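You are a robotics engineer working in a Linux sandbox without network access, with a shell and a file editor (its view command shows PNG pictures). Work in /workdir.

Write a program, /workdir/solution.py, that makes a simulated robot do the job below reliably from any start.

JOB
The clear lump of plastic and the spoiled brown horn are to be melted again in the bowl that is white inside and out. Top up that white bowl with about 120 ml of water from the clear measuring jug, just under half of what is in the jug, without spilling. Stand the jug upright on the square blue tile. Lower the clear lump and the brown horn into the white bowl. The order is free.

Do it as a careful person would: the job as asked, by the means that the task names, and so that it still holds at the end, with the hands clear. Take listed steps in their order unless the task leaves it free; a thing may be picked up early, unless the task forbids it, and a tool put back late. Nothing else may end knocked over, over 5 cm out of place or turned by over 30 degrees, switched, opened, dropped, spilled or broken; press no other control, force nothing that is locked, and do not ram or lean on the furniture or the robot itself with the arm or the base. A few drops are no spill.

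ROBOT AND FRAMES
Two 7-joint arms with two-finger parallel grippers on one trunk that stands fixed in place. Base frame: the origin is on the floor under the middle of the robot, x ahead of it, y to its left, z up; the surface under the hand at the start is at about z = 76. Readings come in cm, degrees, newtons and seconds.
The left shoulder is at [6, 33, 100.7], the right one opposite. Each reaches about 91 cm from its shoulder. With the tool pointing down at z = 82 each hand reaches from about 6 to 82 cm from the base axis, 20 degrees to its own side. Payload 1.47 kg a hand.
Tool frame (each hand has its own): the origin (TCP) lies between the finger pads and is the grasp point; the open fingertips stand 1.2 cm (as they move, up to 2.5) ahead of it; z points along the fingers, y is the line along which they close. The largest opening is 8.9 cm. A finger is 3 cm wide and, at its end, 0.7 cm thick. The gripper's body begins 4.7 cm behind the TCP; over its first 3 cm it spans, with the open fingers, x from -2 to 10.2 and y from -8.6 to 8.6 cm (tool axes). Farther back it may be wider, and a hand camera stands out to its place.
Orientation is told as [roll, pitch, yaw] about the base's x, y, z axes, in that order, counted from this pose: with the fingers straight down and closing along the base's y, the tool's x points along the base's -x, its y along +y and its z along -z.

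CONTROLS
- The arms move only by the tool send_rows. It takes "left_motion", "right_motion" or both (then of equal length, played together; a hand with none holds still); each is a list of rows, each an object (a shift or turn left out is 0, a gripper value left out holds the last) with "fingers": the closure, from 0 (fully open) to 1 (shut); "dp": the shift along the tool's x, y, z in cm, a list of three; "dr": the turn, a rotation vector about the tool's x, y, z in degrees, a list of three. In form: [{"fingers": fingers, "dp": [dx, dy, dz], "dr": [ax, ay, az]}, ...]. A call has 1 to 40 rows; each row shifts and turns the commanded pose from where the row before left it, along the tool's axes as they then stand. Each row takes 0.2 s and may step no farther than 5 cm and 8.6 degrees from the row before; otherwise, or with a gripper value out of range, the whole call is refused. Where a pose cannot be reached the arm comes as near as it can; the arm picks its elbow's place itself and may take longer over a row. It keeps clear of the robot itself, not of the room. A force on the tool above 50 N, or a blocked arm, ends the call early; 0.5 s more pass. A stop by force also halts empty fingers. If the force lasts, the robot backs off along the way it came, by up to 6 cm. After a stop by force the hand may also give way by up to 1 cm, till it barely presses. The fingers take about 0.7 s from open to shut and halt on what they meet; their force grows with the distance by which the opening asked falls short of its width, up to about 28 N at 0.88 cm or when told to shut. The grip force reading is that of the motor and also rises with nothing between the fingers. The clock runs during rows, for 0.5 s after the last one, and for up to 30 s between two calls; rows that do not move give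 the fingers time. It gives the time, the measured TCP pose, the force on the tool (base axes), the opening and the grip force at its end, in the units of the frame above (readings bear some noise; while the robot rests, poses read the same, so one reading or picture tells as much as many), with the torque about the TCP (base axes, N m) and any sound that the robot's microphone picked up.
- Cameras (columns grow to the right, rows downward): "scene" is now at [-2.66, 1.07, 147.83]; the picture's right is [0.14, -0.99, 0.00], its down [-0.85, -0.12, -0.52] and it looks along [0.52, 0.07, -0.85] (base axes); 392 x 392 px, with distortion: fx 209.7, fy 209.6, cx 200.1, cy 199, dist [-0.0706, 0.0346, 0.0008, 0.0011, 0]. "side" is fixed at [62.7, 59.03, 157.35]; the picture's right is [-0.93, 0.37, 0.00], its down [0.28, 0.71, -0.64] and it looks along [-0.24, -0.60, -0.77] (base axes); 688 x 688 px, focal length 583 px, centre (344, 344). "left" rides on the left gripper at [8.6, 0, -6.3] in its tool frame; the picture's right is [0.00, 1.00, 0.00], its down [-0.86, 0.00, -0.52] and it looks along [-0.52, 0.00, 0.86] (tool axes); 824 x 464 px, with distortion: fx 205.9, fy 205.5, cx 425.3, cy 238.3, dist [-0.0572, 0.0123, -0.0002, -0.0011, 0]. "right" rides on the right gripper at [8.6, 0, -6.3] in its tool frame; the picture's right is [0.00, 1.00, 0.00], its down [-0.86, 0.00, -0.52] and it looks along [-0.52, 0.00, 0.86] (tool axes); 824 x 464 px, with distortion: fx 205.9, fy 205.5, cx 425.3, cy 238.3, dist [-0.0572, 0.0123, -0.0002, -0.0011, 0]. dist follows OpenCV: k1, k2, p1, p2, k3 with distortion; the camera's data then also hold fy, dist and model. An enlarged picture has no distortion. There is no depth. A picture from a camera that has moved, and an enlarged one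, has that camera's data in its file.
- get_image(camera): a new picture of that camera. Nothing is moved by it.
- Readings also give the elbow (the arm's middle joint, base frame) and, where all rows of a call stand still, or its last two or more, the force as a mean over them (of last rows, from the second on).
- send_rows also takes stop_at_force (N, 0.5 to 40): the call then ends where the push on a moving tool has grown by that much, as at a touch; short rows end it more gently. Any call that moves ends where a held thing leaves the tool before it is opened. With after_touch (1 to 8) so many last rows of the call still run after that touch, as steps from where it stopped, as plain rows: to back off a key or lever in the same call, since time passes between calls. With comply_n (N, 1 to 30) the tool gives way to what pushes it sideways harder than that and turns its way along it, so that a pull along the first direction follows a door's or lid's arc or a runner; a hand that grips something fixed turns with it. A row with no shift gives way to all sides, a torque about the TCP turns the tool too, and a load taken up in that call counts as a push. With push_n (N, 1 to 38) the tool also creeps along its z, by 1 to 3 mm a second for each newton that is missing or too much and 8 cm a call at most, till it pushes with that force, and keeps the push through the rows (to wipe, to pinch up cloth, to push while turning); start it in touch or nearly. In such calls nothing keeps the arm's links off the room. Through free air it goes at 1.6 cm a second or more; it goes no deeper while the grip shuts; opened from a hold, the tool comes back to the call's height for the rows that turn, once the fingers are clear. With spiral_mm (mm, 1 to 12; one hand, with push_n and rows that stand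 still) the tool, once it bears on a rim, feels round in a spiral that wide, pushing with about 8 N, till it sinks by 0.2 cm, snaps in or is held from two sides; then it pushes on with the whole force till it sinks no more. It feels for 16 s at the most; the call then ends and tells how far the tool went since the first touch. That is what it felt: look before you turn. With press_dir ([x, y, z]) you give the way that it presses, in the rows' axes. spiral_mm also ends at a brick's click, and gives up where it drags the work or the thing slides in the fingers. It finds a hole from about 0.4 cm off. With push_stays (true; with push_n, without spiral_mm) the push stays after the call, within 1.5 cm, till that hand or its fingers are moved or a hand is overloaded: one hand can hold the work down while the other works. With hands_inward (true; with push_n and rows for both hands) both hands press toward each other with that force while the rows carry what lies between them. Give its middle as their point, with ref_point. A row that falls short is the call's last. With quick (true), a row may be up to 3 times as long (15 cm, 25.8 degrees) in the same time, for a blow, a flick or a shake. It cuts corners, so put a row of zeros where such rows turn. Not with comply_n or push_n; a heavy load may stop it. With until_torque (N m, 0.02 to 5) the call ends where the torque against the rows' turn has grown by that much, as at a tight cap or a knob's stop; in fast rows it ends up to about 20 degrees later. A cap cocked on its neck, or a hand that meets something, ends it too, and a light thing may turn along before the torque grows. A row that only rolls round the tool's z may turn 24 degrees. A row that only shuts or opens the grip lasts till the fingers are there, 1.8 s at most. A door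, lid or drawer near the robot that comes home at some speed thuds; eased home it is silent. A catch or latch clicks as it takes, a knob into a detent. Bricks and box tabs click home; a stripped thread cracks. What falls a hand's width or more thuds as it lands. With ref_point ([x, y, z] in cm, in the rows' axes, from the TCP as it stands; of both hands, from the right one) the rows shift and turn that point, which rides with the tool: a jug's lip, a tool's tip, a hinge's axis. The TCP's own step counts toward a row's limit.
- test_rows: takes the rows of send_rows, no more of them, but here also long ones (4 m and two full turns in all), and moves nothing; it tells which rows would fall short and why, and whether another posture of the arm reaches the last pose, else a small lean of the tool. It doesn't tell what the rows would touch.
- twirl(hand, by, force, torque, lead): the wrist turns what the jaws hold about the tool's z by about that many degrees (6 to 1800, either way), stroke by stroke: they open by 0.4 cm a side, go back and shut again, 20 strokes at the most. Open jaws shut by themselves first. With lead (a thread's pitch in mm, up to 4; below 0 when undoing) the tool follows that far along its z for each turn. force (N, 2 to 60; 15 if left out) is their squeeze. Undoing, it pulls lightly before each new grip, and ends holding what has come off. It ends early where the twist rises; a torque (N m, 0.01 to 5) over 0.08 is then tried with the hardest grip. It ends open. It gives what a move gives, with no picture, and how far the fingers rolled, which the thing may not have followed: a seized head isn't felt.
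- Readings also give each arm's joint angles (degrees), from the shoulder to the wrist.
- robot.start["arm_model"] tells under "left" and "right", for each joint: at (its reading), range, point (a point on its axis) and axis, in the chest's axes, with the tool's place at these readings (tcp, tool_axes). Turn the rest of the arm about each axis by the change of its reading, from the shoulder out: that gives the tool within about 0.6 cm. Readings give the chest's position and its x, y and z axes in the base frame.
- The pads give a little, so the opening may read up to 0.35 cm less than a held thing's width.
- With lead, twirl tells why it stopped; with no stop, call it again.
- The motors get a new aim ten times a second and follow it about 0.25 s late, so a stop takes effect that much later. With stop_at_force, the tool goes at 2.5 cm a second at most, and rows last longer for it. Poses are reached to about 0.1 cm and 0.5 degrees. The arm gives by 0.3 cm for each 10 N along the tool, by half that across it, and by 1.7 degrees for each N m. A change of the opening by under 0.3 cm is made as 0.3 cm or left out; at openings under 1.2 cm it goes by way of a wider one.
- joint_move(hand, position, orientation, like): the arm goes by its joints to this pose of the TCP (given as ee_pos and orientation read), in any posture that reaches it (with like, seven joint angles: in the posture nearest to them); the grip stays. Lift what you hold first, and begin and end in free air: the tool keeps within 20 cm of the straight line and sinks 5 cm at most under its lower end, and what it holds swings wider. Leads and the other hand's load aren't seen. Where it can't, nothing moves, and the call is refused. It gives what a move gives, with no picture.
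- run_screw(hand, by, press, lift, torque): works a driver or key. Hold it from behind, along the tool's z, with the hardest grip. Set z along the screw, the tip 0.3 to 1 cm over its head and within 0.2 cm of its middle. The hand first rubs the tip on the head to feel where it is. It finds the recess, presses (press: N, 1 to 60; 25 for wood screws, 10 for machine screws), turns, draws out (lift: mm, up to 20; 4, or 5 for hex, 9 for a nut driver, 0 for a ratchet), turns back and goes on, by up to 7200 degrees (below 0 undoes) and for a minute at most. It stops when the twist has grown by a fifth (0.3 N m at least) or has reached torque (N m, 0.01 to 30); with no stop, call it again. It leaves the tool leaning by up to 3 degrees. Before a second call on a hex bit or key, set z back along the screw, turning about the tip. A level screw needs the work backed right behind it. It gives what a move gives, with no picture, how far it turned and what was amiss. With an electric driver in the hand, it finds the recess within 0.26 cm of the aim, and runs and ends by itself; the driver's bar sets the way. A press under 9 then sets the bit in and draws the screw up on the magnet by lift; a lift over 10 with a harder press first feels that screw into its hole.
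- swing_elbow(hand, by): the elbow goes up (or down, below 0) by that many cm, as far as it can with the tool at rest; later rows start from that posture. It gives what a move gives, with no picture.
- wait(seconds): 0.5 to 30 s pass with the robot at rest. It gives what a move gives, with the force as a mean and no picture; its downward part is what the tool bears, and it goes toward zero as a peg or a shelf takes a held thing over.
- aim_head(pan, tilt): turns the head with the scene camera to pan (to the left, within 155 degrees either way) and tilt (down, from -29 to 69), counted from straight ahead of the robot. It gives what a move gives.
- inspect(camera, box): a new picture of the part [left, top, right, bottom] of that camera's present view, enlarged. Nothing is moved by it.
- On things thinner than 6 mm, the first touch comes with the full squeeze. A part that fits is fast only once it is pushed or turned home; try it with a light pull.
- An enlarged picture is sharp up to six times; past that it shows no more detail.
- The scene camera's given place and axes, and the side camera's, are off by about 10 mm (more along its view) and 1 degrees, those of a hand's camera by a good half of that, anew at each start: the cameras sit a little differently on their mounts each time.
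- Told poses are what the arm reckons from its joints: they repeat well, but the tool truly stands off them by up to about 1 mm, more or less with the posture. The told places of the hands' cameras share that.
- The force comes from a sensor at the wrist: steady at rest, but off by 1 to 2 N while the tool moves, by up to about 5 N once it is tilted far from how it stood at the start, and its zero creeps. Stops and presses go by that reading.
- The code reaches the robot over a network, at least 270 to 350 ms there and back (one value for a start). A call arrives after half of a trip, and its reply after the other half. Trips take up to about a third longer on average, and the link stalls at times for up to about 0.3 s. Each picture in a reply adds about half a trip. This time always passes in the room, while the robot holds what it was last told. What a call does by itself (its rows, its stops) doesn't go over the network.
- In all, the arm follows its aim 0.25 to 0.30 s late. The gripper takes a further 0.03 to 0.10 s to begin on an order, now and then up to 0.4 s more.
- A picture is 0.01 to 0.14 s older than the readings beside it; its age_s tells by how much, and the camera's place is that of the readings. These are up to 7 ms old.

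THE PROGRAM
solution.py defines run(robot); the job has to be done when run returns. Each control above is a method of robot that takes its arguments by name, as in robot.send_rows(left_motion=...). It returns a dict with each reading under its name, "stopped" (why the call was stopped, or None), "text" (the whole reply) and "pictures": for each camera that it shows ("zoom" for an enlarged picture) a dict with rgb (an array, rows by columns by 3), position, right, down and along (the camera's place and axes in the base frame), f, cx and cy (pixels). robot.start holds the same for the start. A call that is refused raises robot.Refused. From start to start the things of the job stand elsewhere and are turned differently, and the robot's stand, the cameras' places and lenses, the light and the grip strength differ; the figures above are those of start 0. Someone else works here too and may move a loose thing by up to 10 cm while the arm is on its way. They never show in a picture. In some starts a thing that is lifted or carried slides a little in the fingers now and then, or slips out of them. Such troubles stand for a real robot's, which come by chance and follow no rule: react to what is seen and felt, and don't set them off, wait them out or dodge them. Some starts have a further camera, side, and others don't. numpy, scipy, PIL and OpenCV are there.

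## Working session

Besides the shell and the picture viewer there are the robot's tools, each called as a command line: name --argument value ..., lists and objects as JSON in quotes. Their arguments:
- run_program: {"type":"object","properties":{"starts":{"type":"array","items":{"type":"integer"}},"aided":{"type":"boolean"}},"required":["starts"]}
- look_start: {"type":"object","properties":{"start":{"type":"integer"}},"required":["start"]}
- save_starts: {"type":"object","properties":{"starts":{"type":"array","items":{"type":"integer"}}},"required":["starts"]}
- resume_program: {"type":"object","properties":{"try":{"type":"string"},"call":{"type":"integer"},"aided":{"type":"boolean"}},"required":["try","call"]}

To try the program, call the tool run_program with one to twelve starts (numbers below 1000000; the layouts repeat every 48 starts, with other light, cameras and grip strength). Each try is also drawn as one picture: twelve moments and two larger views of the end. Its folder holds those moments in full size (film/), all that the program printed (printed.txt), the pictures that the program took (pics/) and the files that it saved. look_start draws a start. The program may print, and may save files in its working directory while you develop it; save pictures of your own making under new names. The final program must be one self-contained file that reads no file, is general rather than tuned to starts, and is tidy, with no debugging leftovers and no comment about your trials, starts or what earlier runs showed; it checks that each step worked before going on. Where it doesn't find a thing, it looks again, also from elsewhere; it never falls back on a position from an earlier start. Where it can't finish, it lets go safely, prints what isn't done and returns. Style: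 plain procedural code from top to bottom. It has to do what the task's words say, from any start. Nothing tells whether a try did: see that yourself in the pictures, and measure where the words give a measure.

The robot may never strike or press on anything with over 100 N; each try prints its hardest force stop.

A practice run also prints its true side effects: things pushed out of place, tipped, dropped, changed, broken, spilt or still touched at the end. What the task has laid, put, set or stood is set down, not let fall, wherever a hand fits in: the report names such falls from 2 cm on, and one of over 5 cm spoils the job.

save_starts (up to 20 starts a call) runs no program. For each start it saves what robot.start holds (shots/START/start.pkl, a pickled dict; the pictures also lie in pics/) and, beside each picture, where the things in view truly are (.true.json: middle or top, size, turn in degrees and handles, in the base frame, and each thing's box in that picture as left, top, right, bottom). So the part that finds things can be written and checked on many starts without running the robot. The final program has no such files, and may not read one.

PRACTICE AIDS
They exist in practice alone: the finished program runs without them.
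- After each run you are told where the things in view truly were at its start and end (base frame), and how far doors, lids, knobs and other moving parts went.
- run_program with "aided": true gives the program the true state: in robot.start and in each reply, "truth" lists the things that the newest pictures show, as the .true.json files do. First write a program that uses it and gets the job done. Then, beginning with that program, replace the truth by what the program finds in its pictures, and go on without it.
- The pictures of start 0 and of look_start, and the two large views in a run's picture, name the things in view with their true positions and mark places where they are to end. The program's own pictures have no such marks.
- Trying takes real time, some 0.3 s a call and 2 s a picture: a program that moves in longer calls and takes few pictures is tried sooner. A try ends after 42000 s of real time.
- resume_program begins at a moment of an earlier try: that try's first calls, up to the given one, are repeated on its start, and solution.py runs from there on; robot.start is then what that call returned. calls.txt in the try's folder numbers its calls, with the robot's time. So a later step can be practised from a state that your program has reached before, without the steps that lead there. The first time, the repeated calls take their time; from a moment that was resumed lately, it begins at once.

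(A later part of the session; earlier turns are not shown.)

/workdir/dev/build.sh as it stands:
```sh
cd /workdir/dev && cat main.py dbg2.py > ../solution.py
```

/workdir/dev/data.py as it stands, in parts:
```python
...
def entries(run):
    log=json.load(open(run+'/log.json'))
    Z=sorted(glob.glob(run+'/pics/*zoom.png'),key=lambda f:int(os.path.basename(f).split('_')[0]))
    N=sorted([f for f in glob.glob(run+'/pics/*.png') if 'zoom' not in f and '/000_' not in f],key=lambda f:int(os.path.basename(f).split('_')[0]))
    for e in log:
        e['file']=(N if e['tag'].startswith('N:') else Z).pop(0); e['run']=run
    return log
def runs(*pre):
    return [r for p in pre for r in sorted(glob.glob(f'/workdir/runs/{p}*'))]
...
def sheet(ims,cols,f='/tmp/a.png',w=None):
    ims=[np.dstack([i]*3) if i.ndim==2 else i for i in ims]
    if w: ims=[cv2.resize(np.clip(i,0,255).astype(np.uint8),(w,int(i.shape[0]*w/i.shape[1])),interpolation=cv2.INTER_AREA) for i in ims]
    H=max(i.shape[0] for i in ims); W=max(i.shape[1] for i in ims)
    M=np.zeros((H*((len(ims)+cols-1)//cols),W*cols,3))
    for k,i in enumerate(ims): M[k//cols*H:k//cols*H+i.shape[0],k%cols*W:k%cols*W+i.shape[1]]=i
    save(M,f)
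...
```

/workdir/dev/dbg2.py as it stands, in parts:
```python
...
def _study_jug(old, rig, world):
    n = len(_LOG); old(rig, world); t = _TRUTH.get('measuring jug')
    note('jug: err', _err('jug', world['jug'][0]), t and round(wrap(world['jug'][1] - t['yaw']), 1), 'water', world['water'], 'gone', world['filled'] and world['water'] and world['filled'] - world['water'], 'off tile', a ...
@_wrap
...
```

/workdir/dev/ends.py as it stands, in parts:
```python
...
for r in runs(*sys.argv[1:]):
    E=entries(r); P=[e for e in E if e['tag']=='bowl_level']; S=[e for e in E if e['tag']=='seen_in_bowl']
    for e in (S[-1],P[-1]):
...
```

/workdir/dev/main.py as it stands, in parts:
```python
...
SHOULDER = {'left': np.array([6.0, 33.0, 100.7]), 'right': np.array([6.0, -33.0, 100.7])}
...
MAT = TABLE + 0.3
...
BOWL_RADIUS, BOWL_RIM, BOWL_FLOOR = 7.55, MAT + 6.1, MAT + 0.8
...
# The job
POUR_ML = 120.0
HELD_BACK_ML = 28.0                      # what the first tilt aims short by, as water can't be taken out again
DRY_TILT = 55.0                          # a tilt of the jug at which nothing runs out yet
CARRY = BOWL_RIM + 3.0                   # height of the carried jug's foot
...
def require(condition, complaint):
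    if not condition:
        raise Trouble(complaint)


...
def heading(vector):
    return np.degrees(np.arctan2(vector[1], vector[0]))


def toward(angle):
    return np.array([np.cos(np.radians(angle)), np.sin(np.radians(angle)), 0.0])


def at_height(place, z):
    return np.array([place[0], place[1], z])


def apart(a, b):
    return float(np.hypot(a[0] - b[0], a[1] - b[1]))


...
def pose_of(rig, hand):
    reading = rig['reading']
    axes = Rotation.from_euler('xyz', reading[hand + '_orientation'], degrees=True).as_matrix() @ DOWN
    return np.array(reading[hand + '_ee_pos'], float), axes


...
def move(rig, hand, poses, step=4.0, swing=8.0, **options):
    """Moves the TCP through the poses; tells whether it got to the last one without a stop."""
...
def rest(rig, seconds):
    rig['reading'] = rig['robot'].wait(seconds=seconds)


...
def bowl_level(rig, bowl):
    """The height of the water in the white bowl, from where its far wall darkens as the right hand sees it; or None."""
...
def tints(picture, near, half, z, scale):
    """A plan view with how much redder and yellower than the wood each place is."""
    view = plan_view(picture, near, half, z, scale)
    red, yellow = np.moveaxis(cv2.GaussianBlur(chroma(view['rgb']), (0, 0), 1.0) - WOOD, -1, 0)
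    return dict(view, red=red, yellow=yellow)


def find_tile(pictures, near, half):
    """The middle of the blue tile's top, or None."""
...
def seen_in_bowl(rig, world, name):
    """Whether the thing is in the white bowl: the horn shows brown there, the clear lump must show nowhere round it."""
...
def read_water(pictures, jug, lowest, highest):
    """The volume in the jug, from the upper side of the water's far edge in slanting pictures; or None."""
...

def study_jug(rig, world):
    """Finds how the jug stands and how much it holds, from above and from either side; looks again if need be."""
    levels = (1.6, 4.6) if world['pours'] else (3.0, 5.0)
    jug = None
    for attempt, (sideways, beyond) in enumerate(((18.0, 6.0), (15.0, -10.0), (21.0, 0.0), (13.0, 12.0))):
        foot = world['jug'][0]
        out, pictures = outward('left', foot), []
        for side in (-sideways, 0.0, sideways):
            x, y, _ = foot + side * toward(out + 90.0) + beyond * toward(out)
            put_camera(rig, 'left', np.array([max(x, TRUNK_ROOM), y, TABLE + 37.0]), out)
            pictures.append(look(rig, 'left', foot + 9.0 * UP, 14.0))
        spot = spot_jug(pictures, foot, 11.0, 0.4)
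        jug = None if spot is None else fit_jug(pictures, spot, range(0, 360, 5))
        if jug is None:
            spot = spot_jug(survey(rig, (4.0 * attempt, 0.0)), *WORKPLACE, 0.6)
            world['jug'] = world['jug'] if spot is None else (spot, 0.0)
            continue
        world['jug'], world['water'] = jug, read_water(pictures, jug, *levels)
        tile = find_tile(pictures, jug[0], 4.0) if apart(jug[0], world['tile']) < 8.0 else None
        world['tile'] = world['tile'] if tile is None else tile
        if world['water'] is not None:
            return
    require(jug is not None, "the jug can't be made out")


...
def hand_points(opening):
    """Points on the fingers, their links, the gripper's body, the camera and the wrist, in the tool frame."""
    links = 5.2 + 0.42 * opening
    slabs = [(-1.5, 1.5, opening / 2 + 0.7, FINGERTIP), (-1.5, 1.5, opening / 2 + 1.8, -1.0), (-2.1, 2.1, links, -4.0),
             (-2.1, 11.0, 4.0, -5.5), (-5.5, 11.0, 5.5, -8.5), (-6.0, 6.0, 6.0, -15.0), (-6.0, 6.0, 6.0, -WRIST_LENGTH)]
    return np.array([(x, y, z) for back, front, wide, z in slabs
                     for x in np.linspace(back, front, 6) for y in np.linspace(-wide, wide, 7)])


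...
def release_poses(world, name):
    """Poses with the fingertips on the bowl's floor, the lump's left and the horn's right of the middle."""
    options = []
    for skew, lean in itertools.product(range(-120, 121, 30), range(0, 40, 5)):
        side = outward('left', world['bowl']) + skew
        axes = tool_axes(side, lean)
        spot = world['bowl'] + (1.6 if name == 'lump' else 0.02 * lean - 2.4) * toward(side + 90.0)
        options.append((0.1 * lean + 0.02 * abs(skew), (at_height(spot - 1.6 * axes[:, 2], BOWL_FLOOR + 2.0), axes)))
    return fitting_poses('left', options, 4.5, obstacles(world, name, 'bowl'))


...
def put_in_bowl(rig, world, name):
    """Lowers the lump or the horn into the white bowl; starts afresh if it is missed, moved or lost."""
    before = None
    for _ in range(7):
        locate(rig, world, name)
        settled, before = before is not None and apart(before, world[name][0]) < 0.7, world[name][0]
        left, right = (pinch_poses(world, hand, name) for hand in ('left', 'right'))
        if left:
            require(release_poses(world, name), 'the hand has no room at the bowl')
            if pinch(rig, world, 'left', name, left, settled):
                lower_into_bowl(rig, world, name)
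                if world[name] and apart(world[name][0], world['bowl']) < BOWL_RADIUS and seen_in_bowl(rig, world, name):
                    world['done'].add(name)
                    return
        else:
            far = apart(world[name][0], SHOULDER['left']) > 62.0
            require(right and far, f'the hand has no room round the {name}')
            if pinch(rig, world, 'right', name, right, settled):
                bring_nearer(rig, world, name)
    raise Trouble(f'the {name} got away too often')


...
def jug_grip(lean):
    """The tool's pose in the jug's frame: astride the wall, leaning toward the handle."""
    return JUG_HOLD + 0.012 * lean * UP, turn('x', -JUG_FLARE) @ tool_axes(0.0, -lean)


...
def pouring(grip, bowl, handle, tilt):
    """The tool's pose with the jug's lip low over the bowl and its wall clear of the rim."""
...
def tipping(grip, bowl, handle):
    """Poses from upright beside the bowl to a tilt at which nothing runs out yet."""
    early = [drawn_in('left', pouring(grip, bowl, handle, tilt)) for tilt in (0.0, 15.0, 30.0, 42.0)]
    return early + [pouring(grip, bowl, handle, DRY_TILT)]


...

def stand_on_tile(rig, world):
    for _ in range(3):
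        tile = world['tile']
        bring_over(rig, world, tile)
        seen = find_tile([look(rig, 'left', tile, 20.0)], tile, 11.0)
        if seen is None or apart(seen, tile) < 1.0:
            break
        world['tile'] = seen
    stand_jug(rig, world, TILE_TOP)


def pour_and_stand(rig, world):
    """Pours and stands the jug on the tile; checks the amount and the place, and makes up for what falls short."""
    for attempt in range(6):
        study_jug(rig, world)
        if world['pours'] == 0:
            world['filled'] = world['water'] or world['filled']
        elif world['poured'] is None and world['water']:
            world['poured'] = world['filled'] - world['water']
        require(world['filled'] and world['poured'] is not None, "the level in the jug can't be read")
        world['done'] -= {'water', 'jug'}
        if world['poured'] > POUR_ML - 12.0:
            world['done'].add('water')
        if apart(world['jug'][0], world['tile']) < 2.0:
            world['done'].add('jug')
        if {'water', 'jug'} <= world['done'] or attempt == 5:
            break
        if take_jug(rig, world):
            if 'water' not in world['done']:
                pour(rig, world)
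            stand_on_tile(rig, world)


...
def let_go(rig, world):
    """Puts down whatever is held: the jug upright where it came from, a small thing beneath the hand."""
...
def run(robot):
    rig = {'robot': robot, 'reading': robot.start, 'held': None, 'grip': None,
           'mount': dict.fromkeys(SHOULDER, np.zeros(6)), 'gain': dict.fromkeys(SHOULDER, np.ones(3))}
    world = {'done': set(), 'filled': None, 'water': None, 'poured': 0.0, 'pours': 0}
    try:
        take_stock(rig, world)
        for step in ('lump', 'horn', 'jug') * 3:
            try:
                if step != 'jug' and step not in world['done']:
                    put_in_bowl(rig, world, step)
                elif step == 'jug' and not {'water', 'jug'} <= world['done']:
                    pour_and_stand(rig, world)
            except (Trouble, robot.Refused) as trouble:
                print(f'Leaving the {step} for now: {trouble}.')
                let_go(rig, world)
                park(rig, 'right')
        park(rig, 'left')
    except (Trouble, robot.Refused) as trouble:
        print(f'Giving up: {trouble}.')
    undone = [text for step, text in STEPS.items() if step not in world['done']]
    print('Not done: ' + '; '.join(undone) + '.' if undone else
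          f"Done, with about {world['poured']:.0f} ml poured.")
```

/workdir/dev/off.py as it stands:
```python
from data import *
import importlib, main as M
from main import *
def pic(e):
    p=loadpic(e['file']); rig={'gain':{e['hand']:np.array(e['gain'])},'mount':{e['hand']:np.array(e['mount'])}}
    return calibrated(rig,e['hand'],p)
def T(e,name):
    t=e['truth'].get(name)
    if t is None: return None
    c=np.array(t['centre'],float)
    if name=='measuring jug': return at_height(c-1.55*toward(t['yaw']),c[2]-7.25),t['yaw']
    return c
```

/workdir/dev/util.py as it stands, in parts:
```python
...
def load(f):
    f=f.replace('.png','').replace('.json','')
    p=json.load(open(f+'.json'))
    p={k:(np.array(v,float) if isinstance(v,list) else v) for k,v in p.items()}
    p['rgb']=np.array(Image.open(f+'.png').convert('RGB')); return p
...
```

View /tmp/a.png

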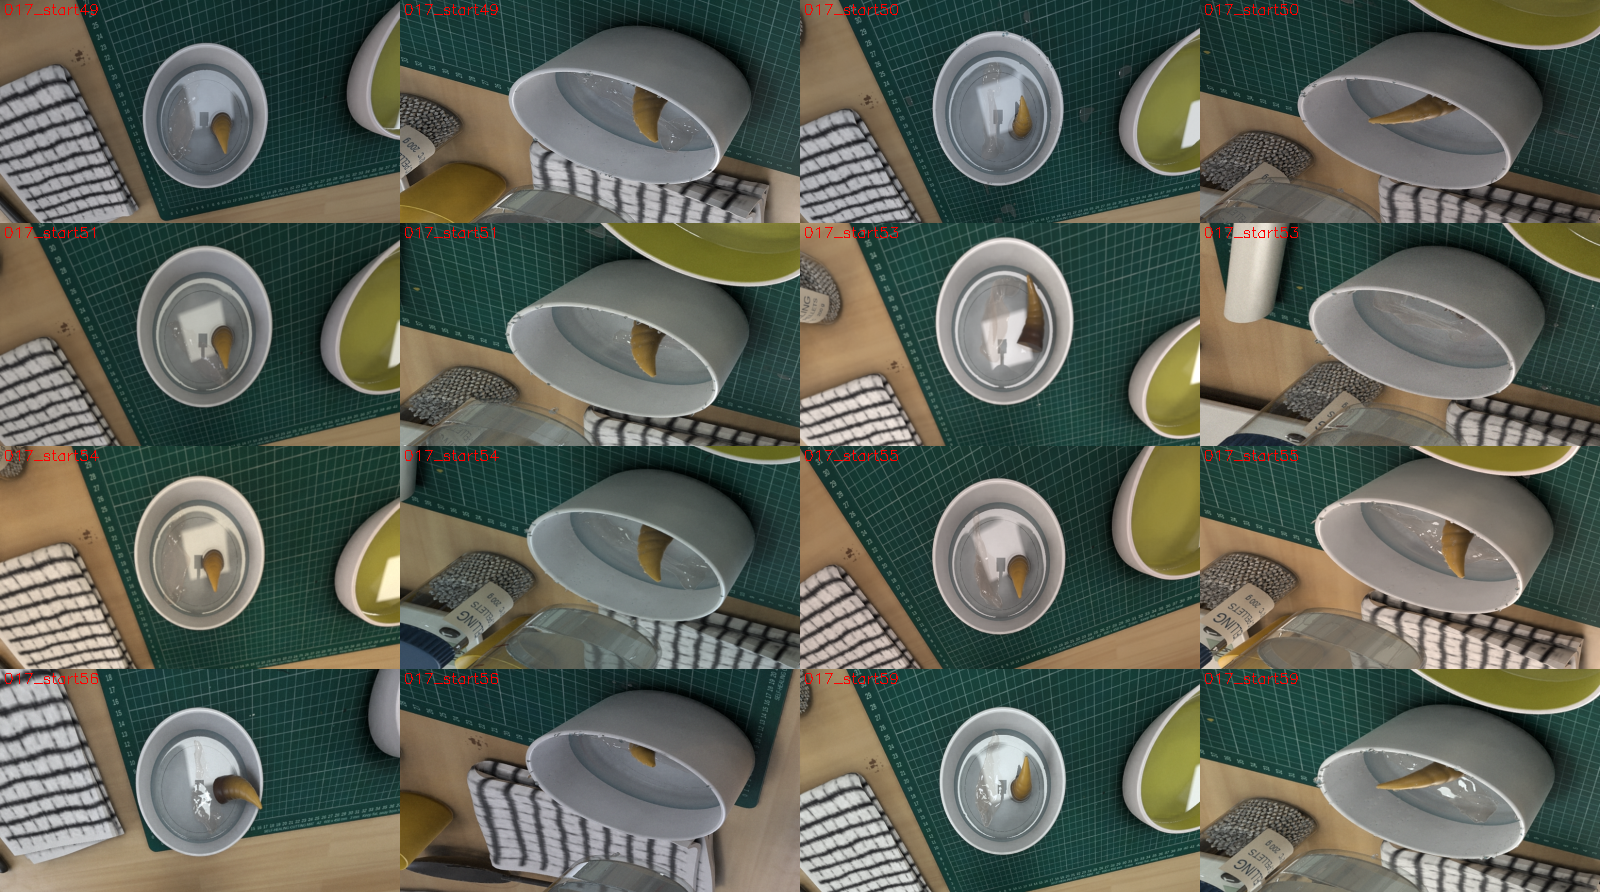

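```bash
cd /workdir/dev; python3 - <<'EOF'
s=open('main.py').read()
def rep(a,b,n=1):
    global s
    assert s.count(a)==n,(s.count(a),a)
    s=s.replace(a,b)
rep("(1.6 if name == 'lump' else 0.02 * lean - 2.4) * toward(side + 90.0)","(2.4 - 0.02 * lean) * toward(side + (90.0 if name == 'lump' else -90.0))")
rep("(-2.1, 2.1, links, -4.0)","(-2.1, 2.1, links, -4.7)")
rep("""                if world[name] and apart(world[name][0], world['bowl']) < BOWL_RADIUS and seen_in_bowl(rig, world, name):
""","""                left_over_bowl = world[name] and apart(world[name][0], world['bowl']) < BOWL_RADIUS
                if (left_over_bowl or name == 'horn') and seen_in_bowl(rig, world, name):
""")
rep("""        world['jug'], world['water'] = jug, read_water(pictures, jug, *levels)
        tile = find_tile(pictures, jug[0], 4.0) if apart(jug[0], world['tile']) < 8.0 else None
        world['tile'] = world['tile'] if tile is None else tile
        if world['water'] is not None:
            return
""","""        world['jug'], water = jug, read_water(pictures, jug, *levels)
        tile = find_tile(pictures, jug[0], 4.0) if apart(jug[0], world['tile']) < 8.0 else None
        world['tile'] = world['tile'] if tile is None else tile
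        if water is None:
            continue
        if world['pours'] == 0:
            world['filled'] = water
        elif world['poured'] is None:
            world['poured'] = world['filled'] - water
        return
""")
rep("""        if world['pours'] == 0:
            world['filled'] = world['water'] or world['filled']
        elif world['poured'] is None and world['water']:
            world['poured'] = world['filled'] - world['water']
        require(world['filled'] and world['poured'] is not None, "the level in the jug can't be read")
        world['done'] -= {'water', 'jug'}
        if world['poured'] > POUR_ML - 12.0:
            world['done'].add('water')
        if apart(world['jug'][0], world['tile']) < 2.0:
            world['done'].add('jug')
""","""        world['done'] -= {'water', 'jug'}
        if apart(world['jug'][0], world['tile']) < 2.0:
            world['done'].add('jug')
        require(world['poured'] is not None, "the amount poured can't be read")
        if world['poured'] > POUR_ML - 12.0:
            world['done'].add('water')
""")
rep("""            study_jug(rig, world)
            world['filled'] = world['water']
""","""            study_jug(rig, world)
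""")
rep("'filled': None, 'water': None, 'poured'","'filled': FILLED_ML, 'poured'")
rep("POUR_ML = 120.0\n","POUR_ML = 120.0\nFILLED_ML = 2.1 * POUR_ML                # what the job's words say the jug holds, till its level is read\n")
open('main.py','w').write(s)
s=open('dbg2.py').read()
rep("""'water', world['water'], 'gone', world['filled'] and world['water'] and world['filled'] - world['water'], 'off tile', apart(world['jug'][0], world['tile']), 'pics', len(_LOG) - n)""",
"""'filled', world['filled'], 'gone', _W[-1] and world['filled'] - _W[-1], 'off tile', apart(world['jug'][0], world['tile']), 'pics', len(_LOG) - n)
_W = [None]
@_wrap
def _read_water(old, *a):
    _W.append(old(*a)); return _W[-1]""")
open('dbg2.py','w').write(s)
EOF
cat > t_s.py <<'EOF'
from off import *
import sys
for r in runs(*sys.argv[1:]):
    out=[]
    for e in entries(r):
        if e['tag']=='seen_in_bowl':
            B=at_height(e['middle'],MAT); view=tints(pic(e),B,BOWL_RADIUS,BOWL_RIM,4)
            inside=np.linalg.norm((view['points']-B)[...,:2],axis=-1)<BOWL_RADIUS-0.8
            out.append((round((inside&(view['red']>-0.04)).sum()/16,1),round(float(np.median(view['red'][inside])),2)))
    print(r[-11:],*[(float(a),b) for a,b in out])
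EOF
python3 t_s.py 014 016 017
cat > exp3.py <<'EOF'

_SHAKEN = set()
def _once(key):
    new = key not in _SHAKEN; _SHAKEN.add(key); return new
@_wrap
def _take_stock(old, rig, world):
    old(rig, world)
    world['bowl'] = world['bowl'] + np.array([3.0, 7.0, 0]); world['tile'] = world['tile'] + np.array([7.0, 6.0, 0])
    if _JUG_FIRST:
        try: pour_and_stand(rig, world)
        except Trouble as t: print('TROUBLE', t); let_go(rig, world)
@_wrap
def _take_jug(old, rig, world):
    if _once('jug'): world['jug'] = (world['jug'][0] + np.array([5.0, 8.0, 0]), world['jug'][1])
    return old(rig, world)
@_wrap
def _locate(old, rig, world, name):
    old(rig, world, name)
    if _once(name): world[name] = tuple(p + np.array([3.0, -8.0, 0]) for p in world[name])
@_wrap
def _pour(old, rig, world):
    if _once('bowl') and not _JUG_FIRST: world['bowl'] = world['bowl'] + np.array([-6.0, 7.0, 0])
    old(rig, world)
@_wrap
def _run(old, robot):
    global _JUG_FIRST
    _JUG_FIRST = 'side' not in robot.start['pictures'] or robot.start['left_ee_pos'][0] > 1e9
    print('jug first', _JUG_FIRST); old(robot)
_hooked2 = run
def run(robot): _hooked2(robot)
EOF
sh build.sh; cat exp3.py >> ../solution.py; for k in 13 14 17 19 20 22; do ls ../shots/$k/pics | grep -c side.png; done
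```

```text
/014_start0 (0.0, -0.16) (11.8, -0.17)
014_start30 (0.0, -0.16) (8.3, -0.18)
014_start33 (0.0, -0.18) (5.8, -0.2)
/014_start4 (0.0, -0.15) (11.1, -0.17)
/016_start0 (0.0, -0.16) (6.8, -0.18)
016_start21 (5.4, -0.19) (4.8, -0.19)
016_start28 (0.0, -0.17) (11.1, -0.18)
016_start30 (0.0, -0.16) (5.4, -0.17)
017_start49 (0.0, -0.18) (5.4, -0.2)
017_start50 (5.4, -0.19) (4.9, -0.19)
017_start51 (0.0, -0.15) (5.6, -0.17)
017_start53 (0.0, -0.18) (8.1, -0.17)
017_start54 (0.0, -0.15) (5.8, -0.16)
017_start55 (0.0, -0.16) (5.6, -0.17)
017_start56 (0.0, -0.17) (9.9, -0.18)
017_start59 (0.0, -0.16) (5.3, -0.18)
1
1
1
1
1
1
```

```bash
cd /workdir/dev; sed -i "s/_JUG_FIRST = 'side' not in.*/_JUG_FIRST = int(abs(robot.start['left_ee_pos'][0]) * 100) % 2 == 0/" exp3.py; python3 - <<'EOF'
import pickle
for k in (13,14,17,19,20,22,23,24,25,26):
    s=pickle.load(open(f'/workdir/shots/{k}/start.pkl','rb')); print(k,int(abs(s['left_ee_pos'][0])*100)%2==0,end='; ')
EOF
sh build.sh; cat exp3.py >> ../solution.py
```

```text
13 False; 14 True; 17 True; 19 True; 20 True; 22 True; 23 True; 24 False; 25 False; 26 True; 
```

run_program --starts '[13,14,17,24]' --aided true

```text
start 13: the program ran to its end; ended at 378 s after 180 calls; force stops 0; side effects: none; picture: runs/018_start13/film.png
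truly, at the start (base frame, cm): measuring jug middle [38.1, 15.0, 83.2], turned 122.0 degrees; white bowl middle [63.8, 13.9, 79.3], turned -174.0 degrees; ceramic tile top [40.0, -33.0, 76.7], turned -95.0 degrees; plastic lump middle [41.5, -5.0, 76.5]; painted horn middle [36.8, -20.5, 79.2], turned 20.0 degrees; ceramic tile middle [40.0, -33.0, 76.3], turned -90.0 degrees; green bowl middle [65.7, -12.0, 79.3], turned -90.0 degrees
truly, at the end (base frame, cm): measuring jug middle [40.4, -32.0, 83.9], turned 64.0 degrees; white bowl middle [63.8, 13.9, 79.3], turned -174.0 degrees; ceramic tile top [40.0, -33.0, 76.7], turned -95.0 degrees; plastic lump middle [66.1, 15.2, 78.8]; painted horn middle [61.0, 13.1, 79.2], turned 43.0 degrees; checked tea towel middle [65.3, 38.3, 77.1], its own corners [[53.9, 46.7, 76.3], [53.7, 45.7, 76.9], [53.1, 45.1, 77.5], [55.0, 47.0, 77.8]], 26% lying open; slotted spoon middle [68.8, 53.5, 77.2], turned 5.0 degrees; spoon middle [61.5, 60.5, 76.9], turned -9.0 degrees; thermometer button middle [54.0, -58.4, 77.6], slid to -0.0 (shut 0.0, open 0.2); probe thermometer middle [54.0, -67.0, 76.8], turned -90.0 degrees; ceramic tile middle [40.0, -33.0, 76.3], turned -90.0 degrees
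truly, parts that move: thermometer button slides from 0 (shut) to 2 (open) mm: -0 at the start, -0 to -0 on the way, -0 at the end; heat gun switch slides from 0 (shut) to 10 (open) mm: 0 at the start, 0 to 0 on the way, 0 at the end; dial turns from 0 (shut) to 355 (open) degrees: 0 at the start, 0 to 0 on the way, 0 at the end
jug first False
jug: err 0.0 -0.10 filled 252.76 gone 0.00 off tile 46.68 pics 3
pinch lump l False at [44.5,-13.1] err 8.6 z 87.63 lean 0 w 6.00
pinch lump l True at [41.5,-5.1] err 0.1 z 78.67 lean 0 w 0.77
bowl check [7.44] ['0.4']
  touch set_down 0.89 w 0.41
pinch horn l False at [40.1,-28.9] err 9.0 z 88.68 lean 12 w 6.00
pinch horn l True at [37.1,-20.9] err 0.5 z 78.94 lean 0 w 3.28
  touch set_down 1.39 w 3.28
jug: err 0.2 0.80 filled 249.56 gone 0.00 off tile 41.60 pics 3
NO jug fit 1
jug: err 0.1 -0.40 filled 251.16 gone 0.00 off tile 41.54 pics 3
bowl check [8.82] ['0.3']
  pour 0.1:2.65 68.1:3.19 69.7:3.34 71.2:3.48 0.3:3.7 ml 148.05
tile check False -
  touch stand_jug 0.98 w 0.59
NO jug fit 3
jug: err 0.1 0.20 filled 251.16 gone 134.99 off tile 8.87 pics 14
  touch stand_jug 0.95 w 0.65
jug: err 0.2 -1.10 filled 251.16 gone 145.73 off tile 0.50 pics 3
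Done, with about 148 ml poured.
calls 180 pics 56

start 14: the program ran to its end; ended at 302 s after 155 calls; force stops 0; side effects: none; picture: runs/018_start14/film.png
truly, at the start (base frame, cm): measuring jug middle [32.2, 29.6, 83.2], turned -59.0 degrees; white bowl middle [63.9, 12.5, 79.3], turned 54.0 degrees; ceramic tile top [40.0, -33.0, 76.7], turned -95.0 degrees; plastic lump middle [41.5, -5.0, 76.5]; painted horn middle [38.6, -12.9, 79.2], turned -65.0 degrees; ceramic tile middle [40.0, -33.0, 76.3], turned -90.0 degrees; green bowl middle [65.7, -12.0, 79.3], turned -90.0 degrees
truly, at the end (base frame, cm): measuring jug middle [40.1, -32.8, 83.9], turned 60.0 degrees; white bowl middle [63.9, 12.5, 79.3], turned 54.0 degrees; ceramic tile top [40.0, -33.0, 76.7], turned -95.0 degrees; plastic lump middle [64.6, 13.9, 78.6]; painted horn middle [63.0, 10.4, 80.0], turned 47.0 degrees; checked tea towel middle [65.3, 38.3, 77.1], its own corners [[53.9, 46.7, 76.3], [53.7, 45.7, 76.9], [53.1, 45.1, 77.5], [55.0, 47.0, 77.8]], 26% lying open; slotted spoon middle [68.8, 53.5, 77.2], turned 5.0 degrees; spoon middle [61.5, 60.5, 76.9], turned -9.0 degrees; probe thermometer middle [54.0, -67.0, 76.8], turned -90.0 degrees; ceramic tile middle [40.0, -33.0, 76.3], turned -90.0 degrees; heat gun switch middle [61.5, -70.0, 82.2], slid to 0.0 (shut 0.0, open 1.0)
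truly, parts that move: thermometer button slides from 0 (shut) to 2 (open) mm: -0 at the start, -0 to -0 on the way, -0 at the end; heat gun switch slides from 0 (shut) to 10 (open) mm: 0 at the start, 0 to 0 on the way, 0 at the end
jug first True
jug: err 0.0 0.50 filled 251.16 gone 0.00 off tile 64.44 pics 3
jug: err 0.0 0.60 filled 251.16 gone 0.00 off tile 59.91 pics 3
NO jug fit 1
jug: err 0.2 -0.50 filled 262.39 gone 0.00 off tile 59.87 pics 3
bowl check [6.61] ['1.2']
bowl check [1.15] ['0.2']
  pour 0.1:None ml None
tile check False -
  touch stand_jug 1.70 w 0.58
jug: err 0.1 0.80 filled 262.39 gone 118.43 off tile 8.86 pics 3
  touch stand_jug 1.74 w 0.61
jug: err 0.2 -0.40 filled 262.39 gone 123.08 off tile 1.15 pics 3
pinch lump l False at [44.5,-13.1] err 8.6 z 87.42 lean 0 w 6.01
Leaving the lump for now: the hand has no room round the lump.
pinch horn l False at [41.3,-21.3] err 8.8 z 88.42 lean 22 w 6.01
pinch horn l True at [38.3,-13.2] err 0.5 z 79.22 lean 0 w 3.24
  touch set_down 0.96 w 3.24
pinch lump l True at [41.5,-5.0] err 0.1 z 78.68 lean 0 w 0.76
  touch set_down 0.71 w 0.43
Done, with about 118 ml poured.
calls 155 pics 42

start 17: the program ran to its end; ended at 1032 s after 431 calls; force stops 0; side effects: none; picture: runs/018_start17/film.png
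truly, at the start (base frame, cm): measuring jug middle [33.1, 22.8, 83.2], turned -98.0 degrees; white bowl middle [71.1, 17.2, 79.3], turned 91.0 degrees; ceramic tile top [40.0, -23.0, 76.7], turned -95.0 degrees; plastic lump middle [41.5, 5.0, 76.5]; painted horn middle [51.6, -28.1, 79.2], turned 37.0 degrees; ceramic tile middle [40.0, -23.0, 76.3], turned -90.0 degrees
truly, at the end (base frame, cm): measuring jug middle [48.9, -15.7, 83.9], turned 46.0 degrees; white bowl middle [71.1, 17.2, 79.3], turned 91.0 degrees; ceramic tile top [40.0, -23.0, 76.7], turned -95.0 degrees; plastic lump middle [71.4, 19.1, 78.4]; painted horn middle [71.2, 14.6, 80.0], turned -142.0 degrees; checked tea towel middle [65.3, 48.3, 77.1], its own corners [[53.9, 56.7, 76.3], [53.7, 55.7, 76.9], [53.1, 55.1, 77.5], [55.0, 57.0, 77.8]], 26% lying open; slotted spoon middle [68.8, 63.5, 77.2], turned 5.0 degrees; thermometer button middle [54.0, -48.4, 77.6], slid to -0.0 (shut 0.0, open 0.2); probe thermometer middle [54.0, -57.0, 76.8], turned -90.0 degrees; heat gun switch middle [61.5, -60.0, 82.2], slid to 0.0 (shut 0.0, open 1.0); spoon middle [61.5, 70.5, 76.9], turned -9.0 degrees
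truly, parts that move: thermometer button slides from 0 (shut) to 2 (open) mm: -0 at the start, -0 to -0 on the way, -0 at the end; heat gun switch slides from 0 (shut) to 10 (open) mm: 0 at the start, 0 to 0 on the way, 0 at the end; dial turns from 0 (shut) to 355 (open) degrees: 0 at the start, 0 to 0 on the way, 0 at the end; kettle lid turns from 0 (shut) to 82 (open) degrees: -0 at the start, -0 to -0 on the way, -0 at the end; kettle switch turns from 0 (shut) to 14 (open) degrees: 0 at the start, 0 to 0 on the way, 0 at the end
jug first True
jug: err 0.1 -0.80 filled 252.76 gone 0.00 off tile 47.75 pics 3
jug: err 0.1 -0.80 filled 254.37 gone 0.00 off tile 43.48 pics 3
NO jug fit 1
jug: err 0.1 0.20 filled 257.57 gone 0.00 off tile 43.56 pics 3
bowl check [7.23] ['0.3']
  pour 0.1:None ml None
tile check False -
  touch stand_jug 1.39 w 0.56
NO jug fit 3
NO jug fit 3
NO jug fit 3
TROUBLE the jug can't be made out
pinch lump l False at [44.6,-3.0] err 8.6 z 87.93 lean 22 w 5.99
pinch lump l True at [41.6,5.0] err 0.1 z 78.65 lean 0 w 0.65
  touch set_down 0.83 w 0.36
pinch horn r False at [54.9,-36.3] err 8.8 z 88.04 lean 0 w 5.99
pinch horn r True at [52.0,-28.3] err 0.4 z 79.42 lean 12 w 3.11
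  touch set_down 1.37 w 3.08
pinch horn l True at [33.3,1.3] err 0.3 z 79.08 lean 0 w 3.24
  touch set_down 0.84 w 3.24
NO jug fit 3
NO jug fit 3
NO jug fit 3
NO jug fit 3
Leaving the jug for now: the jug can't be made out.
NO jug fit 3
NO jug fit 3
NO jug fit 3
NO jug fit 3
Leaving the jug for now: the jug can't be made out.
NO jug fit 3
NO jug fit 3
NO jug fit 3
NO jug fit 3
Leaving the jug for now: the jug can't be made out.
Not done: top up the white bowl with 120 ml; stand the jug on the blue tile.
calls 431 pics 163

start 24: the program ran to its end; ended at 708 s after 324 calls; force stops 0; side effects: none; picture: runs/018_start24/film.png
truly, at the start (base frame, cm): measuring jug middle [36.0, 40.4, 83.2], turned -22.0 degrees; white bowl middle [77.9, 12.8, 79.3], turned -174.0 degrees; ceramic tile top [40.0, -28.0, 76.7], turned -95.0 degrees; plastic lump middle [41.5, 0.0, 76.5]; painted horn middle [28.5, 0.6, 79.2], turned 97.0 degrees; ceramic tile middle [40.0, -28.0, 76.3], turned -90.0 degrees
truly, at the end (base frame, cm): measuring jug middle [40.9, -27.6, 83.9], turned 26.0 degrees; white bowl middle [77.9, 12.8, 79.3], turned -174.0 degrees; ceramic tile top [40.0, -28.0, 76.7], turned -95.0 degrees; plastic lump middle [79.9, 10.8, 78.1]; painted horn middle [77.1, 10.8, 80.6], turned -150.0 degrees; checked tea towel middle [65.3, 43.3, 77.1], its own corners [[53.9, 51.7, 76.3], [53.7, 50.7, 76.9], [53.1, 50.1, 77.5], [55.0, 52.0, 77.8]], 26% lying open; slotted spoon middle [68.8, 58.5, 77.2], turned 5.0 degrees; thermometer button middle [54.0, -53.4, 77.6], slid to -0.0 (shut 0.0, open 0.2); spoon middle [61.5, 65.5, 76.9], turned -9.0 degrees; probe thermometer middle [54.0, -62.0, 76.8], turned -90.0 degrees; heat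 gun switch middle [61.5, -65.0, 82.2], slid to 0.0 (shut 0.0, open 1.0)
truly, parts that move: thermometer button slides from 0 (shut) to 2 (open) mm: -0 at the start, -0 to -0 on the way, -0 at the end; heat gun switch slides from 0 (shut) to 10 (open) mm: 0 at the start, 0 to 0 on the way, 0 at the end; dial turns from 0 (shut) to 355 (open) degrees: 0 at the start, 0 to 0 on the way, 0 at the end
jug first False
jug: err 0.2 0.60 filled 260.79 gone 0.00 off tile 69.34 pics 3
pinch lump l False at [44.6,-7.9] err 8.5 z 87.63 lean 0 w 6.01
pinch lump l True at [41.6,0.1] err 0.1 z 78.77 lean 0 w 0.56
bowl check [8.5] ['0.8']
  touch set_down 1.08 w 0.33
pinch horn l False at [31.7,-7.0] err 8.3 z 87.99 lean 0 w 6.01
pinch horn l True at [28.8,1.0] err 0.5 z 79.13 lean 0 w 3.20
  touch set_down 1.27 w 3.20
jug: err 0.2 0.40 filled 251.16 gone 0.00 off tile 64.39 pics 3
NO jug fit 1
jug: err 0.3 -0.50 filled 262.39 gone 0.00 off tile 64.40 pics 3
bowl check [9.02] ['0.1']
  pour 0.2:2.5 66.8:2.78 69.3:3.09 71.0:3.26 71.5:3.34 0.3:3.34 ml 118.44
tile check False -
  touch stand_jug 2.89 w 0.52
NO jug fit 3
NO jug fit 3
NO jug fit 3
jug: err 0.6 0.20 filled 262.39 gone 112.22 off tile 9.89 pics 27
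NO jug fit 1
NO jug fit 3
NO jug fit 3
jug: err 0.6 0.20 filled 262.39 gone None off tile 9.87 pics 22
NO jug fit 1
NO jug fit 3
NO jug fit 3
jug: err 0.6 0.20 filled 262.39 gone None off tile 9.87 pics 22
  touch stand_jug 1.63 w 0.60
jug: err 0.3 0.60 filled 262.39 gone 132.35 off tile 0.46 pics 3
Done, with about 118 ml poured.
calls 324 pics 116
```

```bash
cd /workdir/dev
python3 - <<'EOF'
from data import *
ims=[]
def add(e,r):
    im=np.array(Image.open(e['file']).convert('RGB')); s=400/max(im.shape[:2]); im=cv2.resize(im,None,fx=s,fy=s,interpolation=cv2.INTER_AREA); cv2.putText(im,r[-11:],(3,14),0,.5,(255,0,0),1); ims.append(im)
for r in runs('018'):
    add([e for e in entries(r) if e['tag']=='stand_on_tile'][0],r)
for r in runs('017_start49','017_start50','017_start55','017_start56'):
    add([e for e in entries(r) if e['tag']=='stand_on_tile'][0],r)
r=runs('018_start13')[0]
for e in [e for e in entries(r) if e['tag']=='bowl_level'][1:]: add(e,r)
sheet(ims,4)
EOF
grep -n "level\|carry_jug" ../runs/018_start13/full.txt | sed -n 1,16p | cut -c1-110
```

```text
96:  move 98 carry_jug l True [34.1,10.8,98.0] [-18,-37,49,136,26,71,137] w 0.59
97:  move 100 carry_jug l True [50.2,27.8,98.1] [-33,-10,39,124,6,61,110] w 0.59
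100:  move 103 carry_jug l True [59.6,23.9,98.1] [-28,14,42,102,-11,64,99] w 0.59
104:  look 32 bowl_level call 107
105:  level 0.1:2.65 t 205.00
106:  move 108 carry_jug l True [59.5,22.4,94.2] [5,32,33,94,-63,96,135] w 0.59
107:  move 109 carry_jug l True [59.3,21.3,92.1] [15,40,28,90,-71,105,139] w 0.59
108:  look 33 bowl_level call 111
109:  level 68.1:3.19 t 222.30
110:  move 112 carry_jug l True [59.4,21.0,92.3] [16,41,28,89,-72,107,139] w 0.59
111:  look 34 bowl_level call 114
112:  level 69.7:3.34 t 229.40
113:  move 115 carry_jug l True [59.2,21.0,92.5] [17,42,27,88,-72,108,139] w 0.59
114:  look 35 bowl_level call 117
115:  level 71.2:3.48 t 235.70
116:  move 118 carry_jug l True [59.6,23.8,97.9] [-30,15,45,102,-12,64,100] w 0.59
```

View /tmp/a.png

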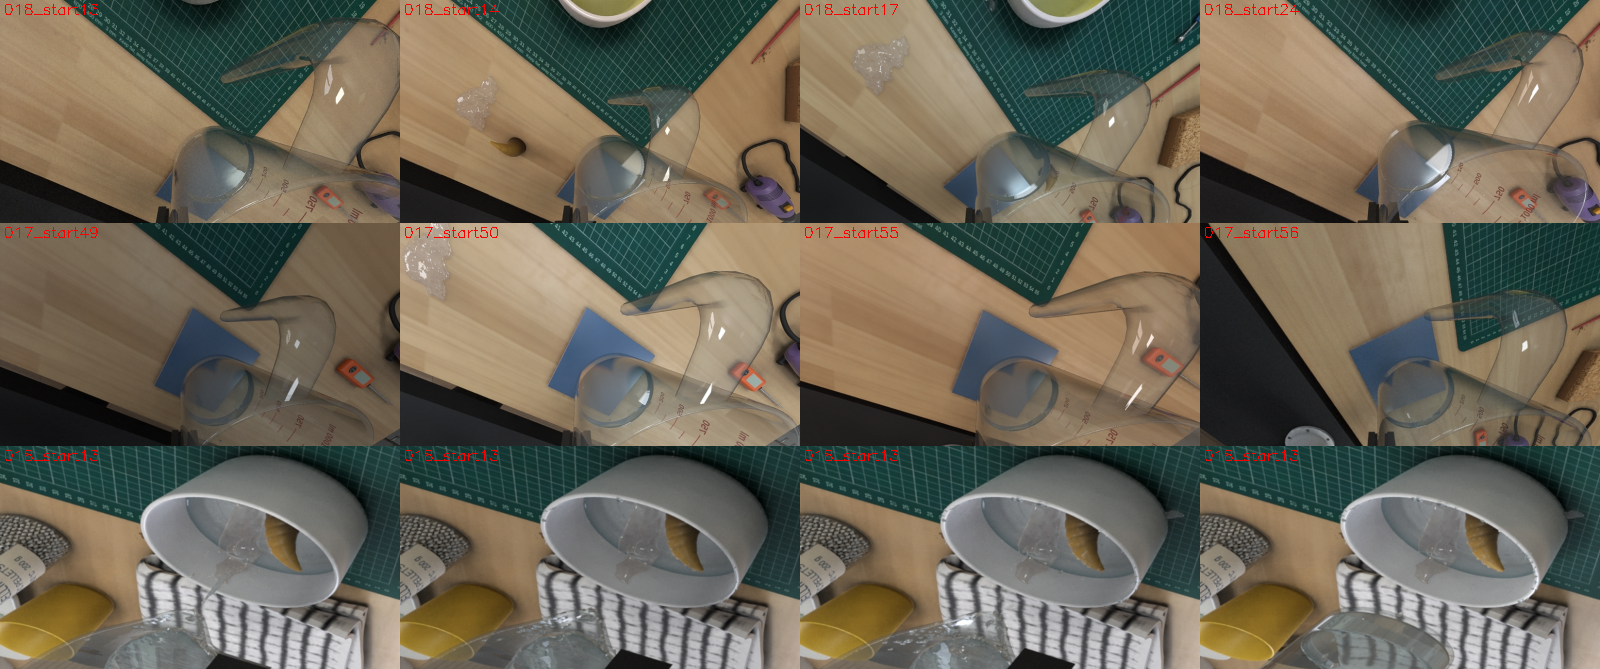

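```bash
cd /workdir/dev; python3 - <<'EOF'
from data import *
E=entries(runs('018_start13')[0]); e=[e for e in E if e['tag']=='bowl_level'][-2]
open('exp4.py','w').write('''

class _R:
    def __init__(s, r):
        s._r = r
        s.start = dict(r.start, pictures={c: r.get_image(camera=c)['pictures'][c] for c in ('left', 'right')})
    def __getattr__(s, k): return getattr(s._r, k)
def run(robot):
    robot = _R(robot)
    rig = {'robot': robot, 'reading': robot.wait(seconds=0.5), 'held': None, 'grip': None,
           'mount': {'left': np.zeros(6), 'right': np.array(%r)}, 'gain': dict.fromkeys(SHOULDER, np.ones(3))}
    bowl = at_height(%r, MAT)
    def say(w):
        r = rig['reading']; print(w, r['t'], r['left_orientation'], r['left_force'], r['left_wrist_torque'], bowl_level(rig, bowl))
    for k in range(3):
        say('still'); rest(rig, 1.5)
    robot.get_image(camera='left')
    place, axes = pose_of(rig, 'left')
    handle = heading(axes[:, 1] * [1, 1, 0]) + 90.0
    best = min(((np.degrees(Rotation.from_matrix(pouring(jug_grip(l), bowl, h, 71.2)[1].T @ axes).magnitude()), l, h) for l in (0., 15., 25., 35.) for h in np.arange(0, 360, 0.5)))
    print(best); grip = jug_grip(best[1]); poses = tipping(grip, bowl, best[2])
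    move(rig, 'left', poses[::-1], 1.2, 2.5); say('upright'); robot.get_image(camera='left')
    rest(rig, 2.0); say('upright')
''' % (e['mount'], e['middle']))
EOF
cat main.py exp4.py > ../solution.py; sed -n 108,121p ../runs/018_start13/calls.txt
```

```text
108 210.6 s send_rows
109 218.4 s send_rows
110 222.3 s wait
111 222.7 s inspect
112 225.6 s send_rows
113 229.4 s wait
114 229.8 s inspect
115 231.8 s send_rows
116 235.7 s wait
117 236.0 s inspect
118 243.6 s send_rows
119 244.0 s inspect
120 247.5 s send_rows
121 247.9 s test_rows
```

resume_program --try "018_start13" --call 117

```text
start 13: the program ran to its end; ended at 260 s after 15 calls; force stops 0; side effects: jug is still touched; picture: runs/019_start13/film.png
truly, at the start (base frame, cm): measuring jug middle [38.1, 15.0, 83.2], turned 122.0 degrees; white bowl middle [63.8, 13.9, 79.3], turned -174.0 degrees; ceramic tile top [40.0, -33.0, 76.7], turned -95.0 degrees; plastic lump middle [41.5, -5.0, 76.5]; painted horn middle [36.8, -20.5, 79.2], turned 20.0 degrees; ceramic tile middle [40.0, -33.0, 76.3], turned -90.0 degrees; green bowl middle [65.7, -12.0, 79.3], turned -90.0 degrees
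truly, at the end (base frame, cm): measuring jug middle [65.3, 24.5, 92.6], turned 83.0 degrees; white bowl middle [63.8, 13.9, 79.3], turned -174.0 degrees; ceramic tile top [40.0, -33.0, 76.7], turned -95.0 degrees; plastic lump middle [66.1, 15.4, 78.8]; painted horn middle [61.1, 13.0, 79.3], turned 44.0 degrees; ceramic tile middle [40.0, -33.0, 76.3], turned -90.0 degrees; checked tea towel middle [65.3, 38.3, 77.1], its own corners [[53.9, 46.7, 76.3], [53.7, 45.7, 76.9], [53.1, 45.1, 77.5], [55.0, 47.0, 77.8]], 26% lying open; pellet jar lid middle [87.0, 33.5, 84.2], turned -90.0 degrees; pellet jar middle [87.0, 33.5, 80.2], turned -90.0 degrees; weighing cup middle [83.5, 44.0, 78.5], turned -90.0 degrees; slotted spoon middle [68.8, 53.5, 77.2], turned 5.0 degrees; thermometer button middle [54.0, -58.4, 77.6], slid to -0.0 (shut 0.0, open 0.2); cutting mat middle [74.0, -4.5, 76.1], turned -90.0 degrees; plastic roller middle [91.7, 11.9, 77.6], turned -99.0 degrees; probe thermometer middle [54.0, -67.0, 76.8], turned -90.0 degrees; green bowl middle [65.7, -12.0, 79.3], turned -90.0 degrees
truly, parts that move: thermometer button slides from 0 (shut) to 2 (open) mm: -0 at the start, -0 to -0 on the way, -0 at the end; heat gun switch slides from 0 (shut) to 10 (open) mm: 0 at the start, 0 to 0 on the way, 0 at the end; dial turns from 0 (shut) to 355 (open) degrees: 0 at the start, 0 to 0 on the way, 0 at the end
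still 238.6 [2.5, 71.3, -99.0] [-0.5, -1.8, -2.2] [-0.12, 0.15, -0.01] 3.5200000000000014
still 241.7 [2.5, 71.3, -99.0] [-0.3, -1.6, -2.4] [-0.11, 0.15, 0.0] 3.530000000000001
still 244.7 [2.5, 71.3, -99.0] [-0.5, -1.7, -2.1] [-0.14, 0.16, -0.01] 3.5200000000000014
(np.float64(0.33988669676317085), 0.0, np.float64(82.0))
upright 255.6 [3.5, 0.3, -97.8] [-0.3, -0.8, -2.7] [0.12, 0.1, 0.02] 3.570000000000001
upright 259.7 [3.7, -0.2, -97.8] [0.1, -1.0, -2.6] [0.15, 0.16, 0.02] 3.5600000000000014
```

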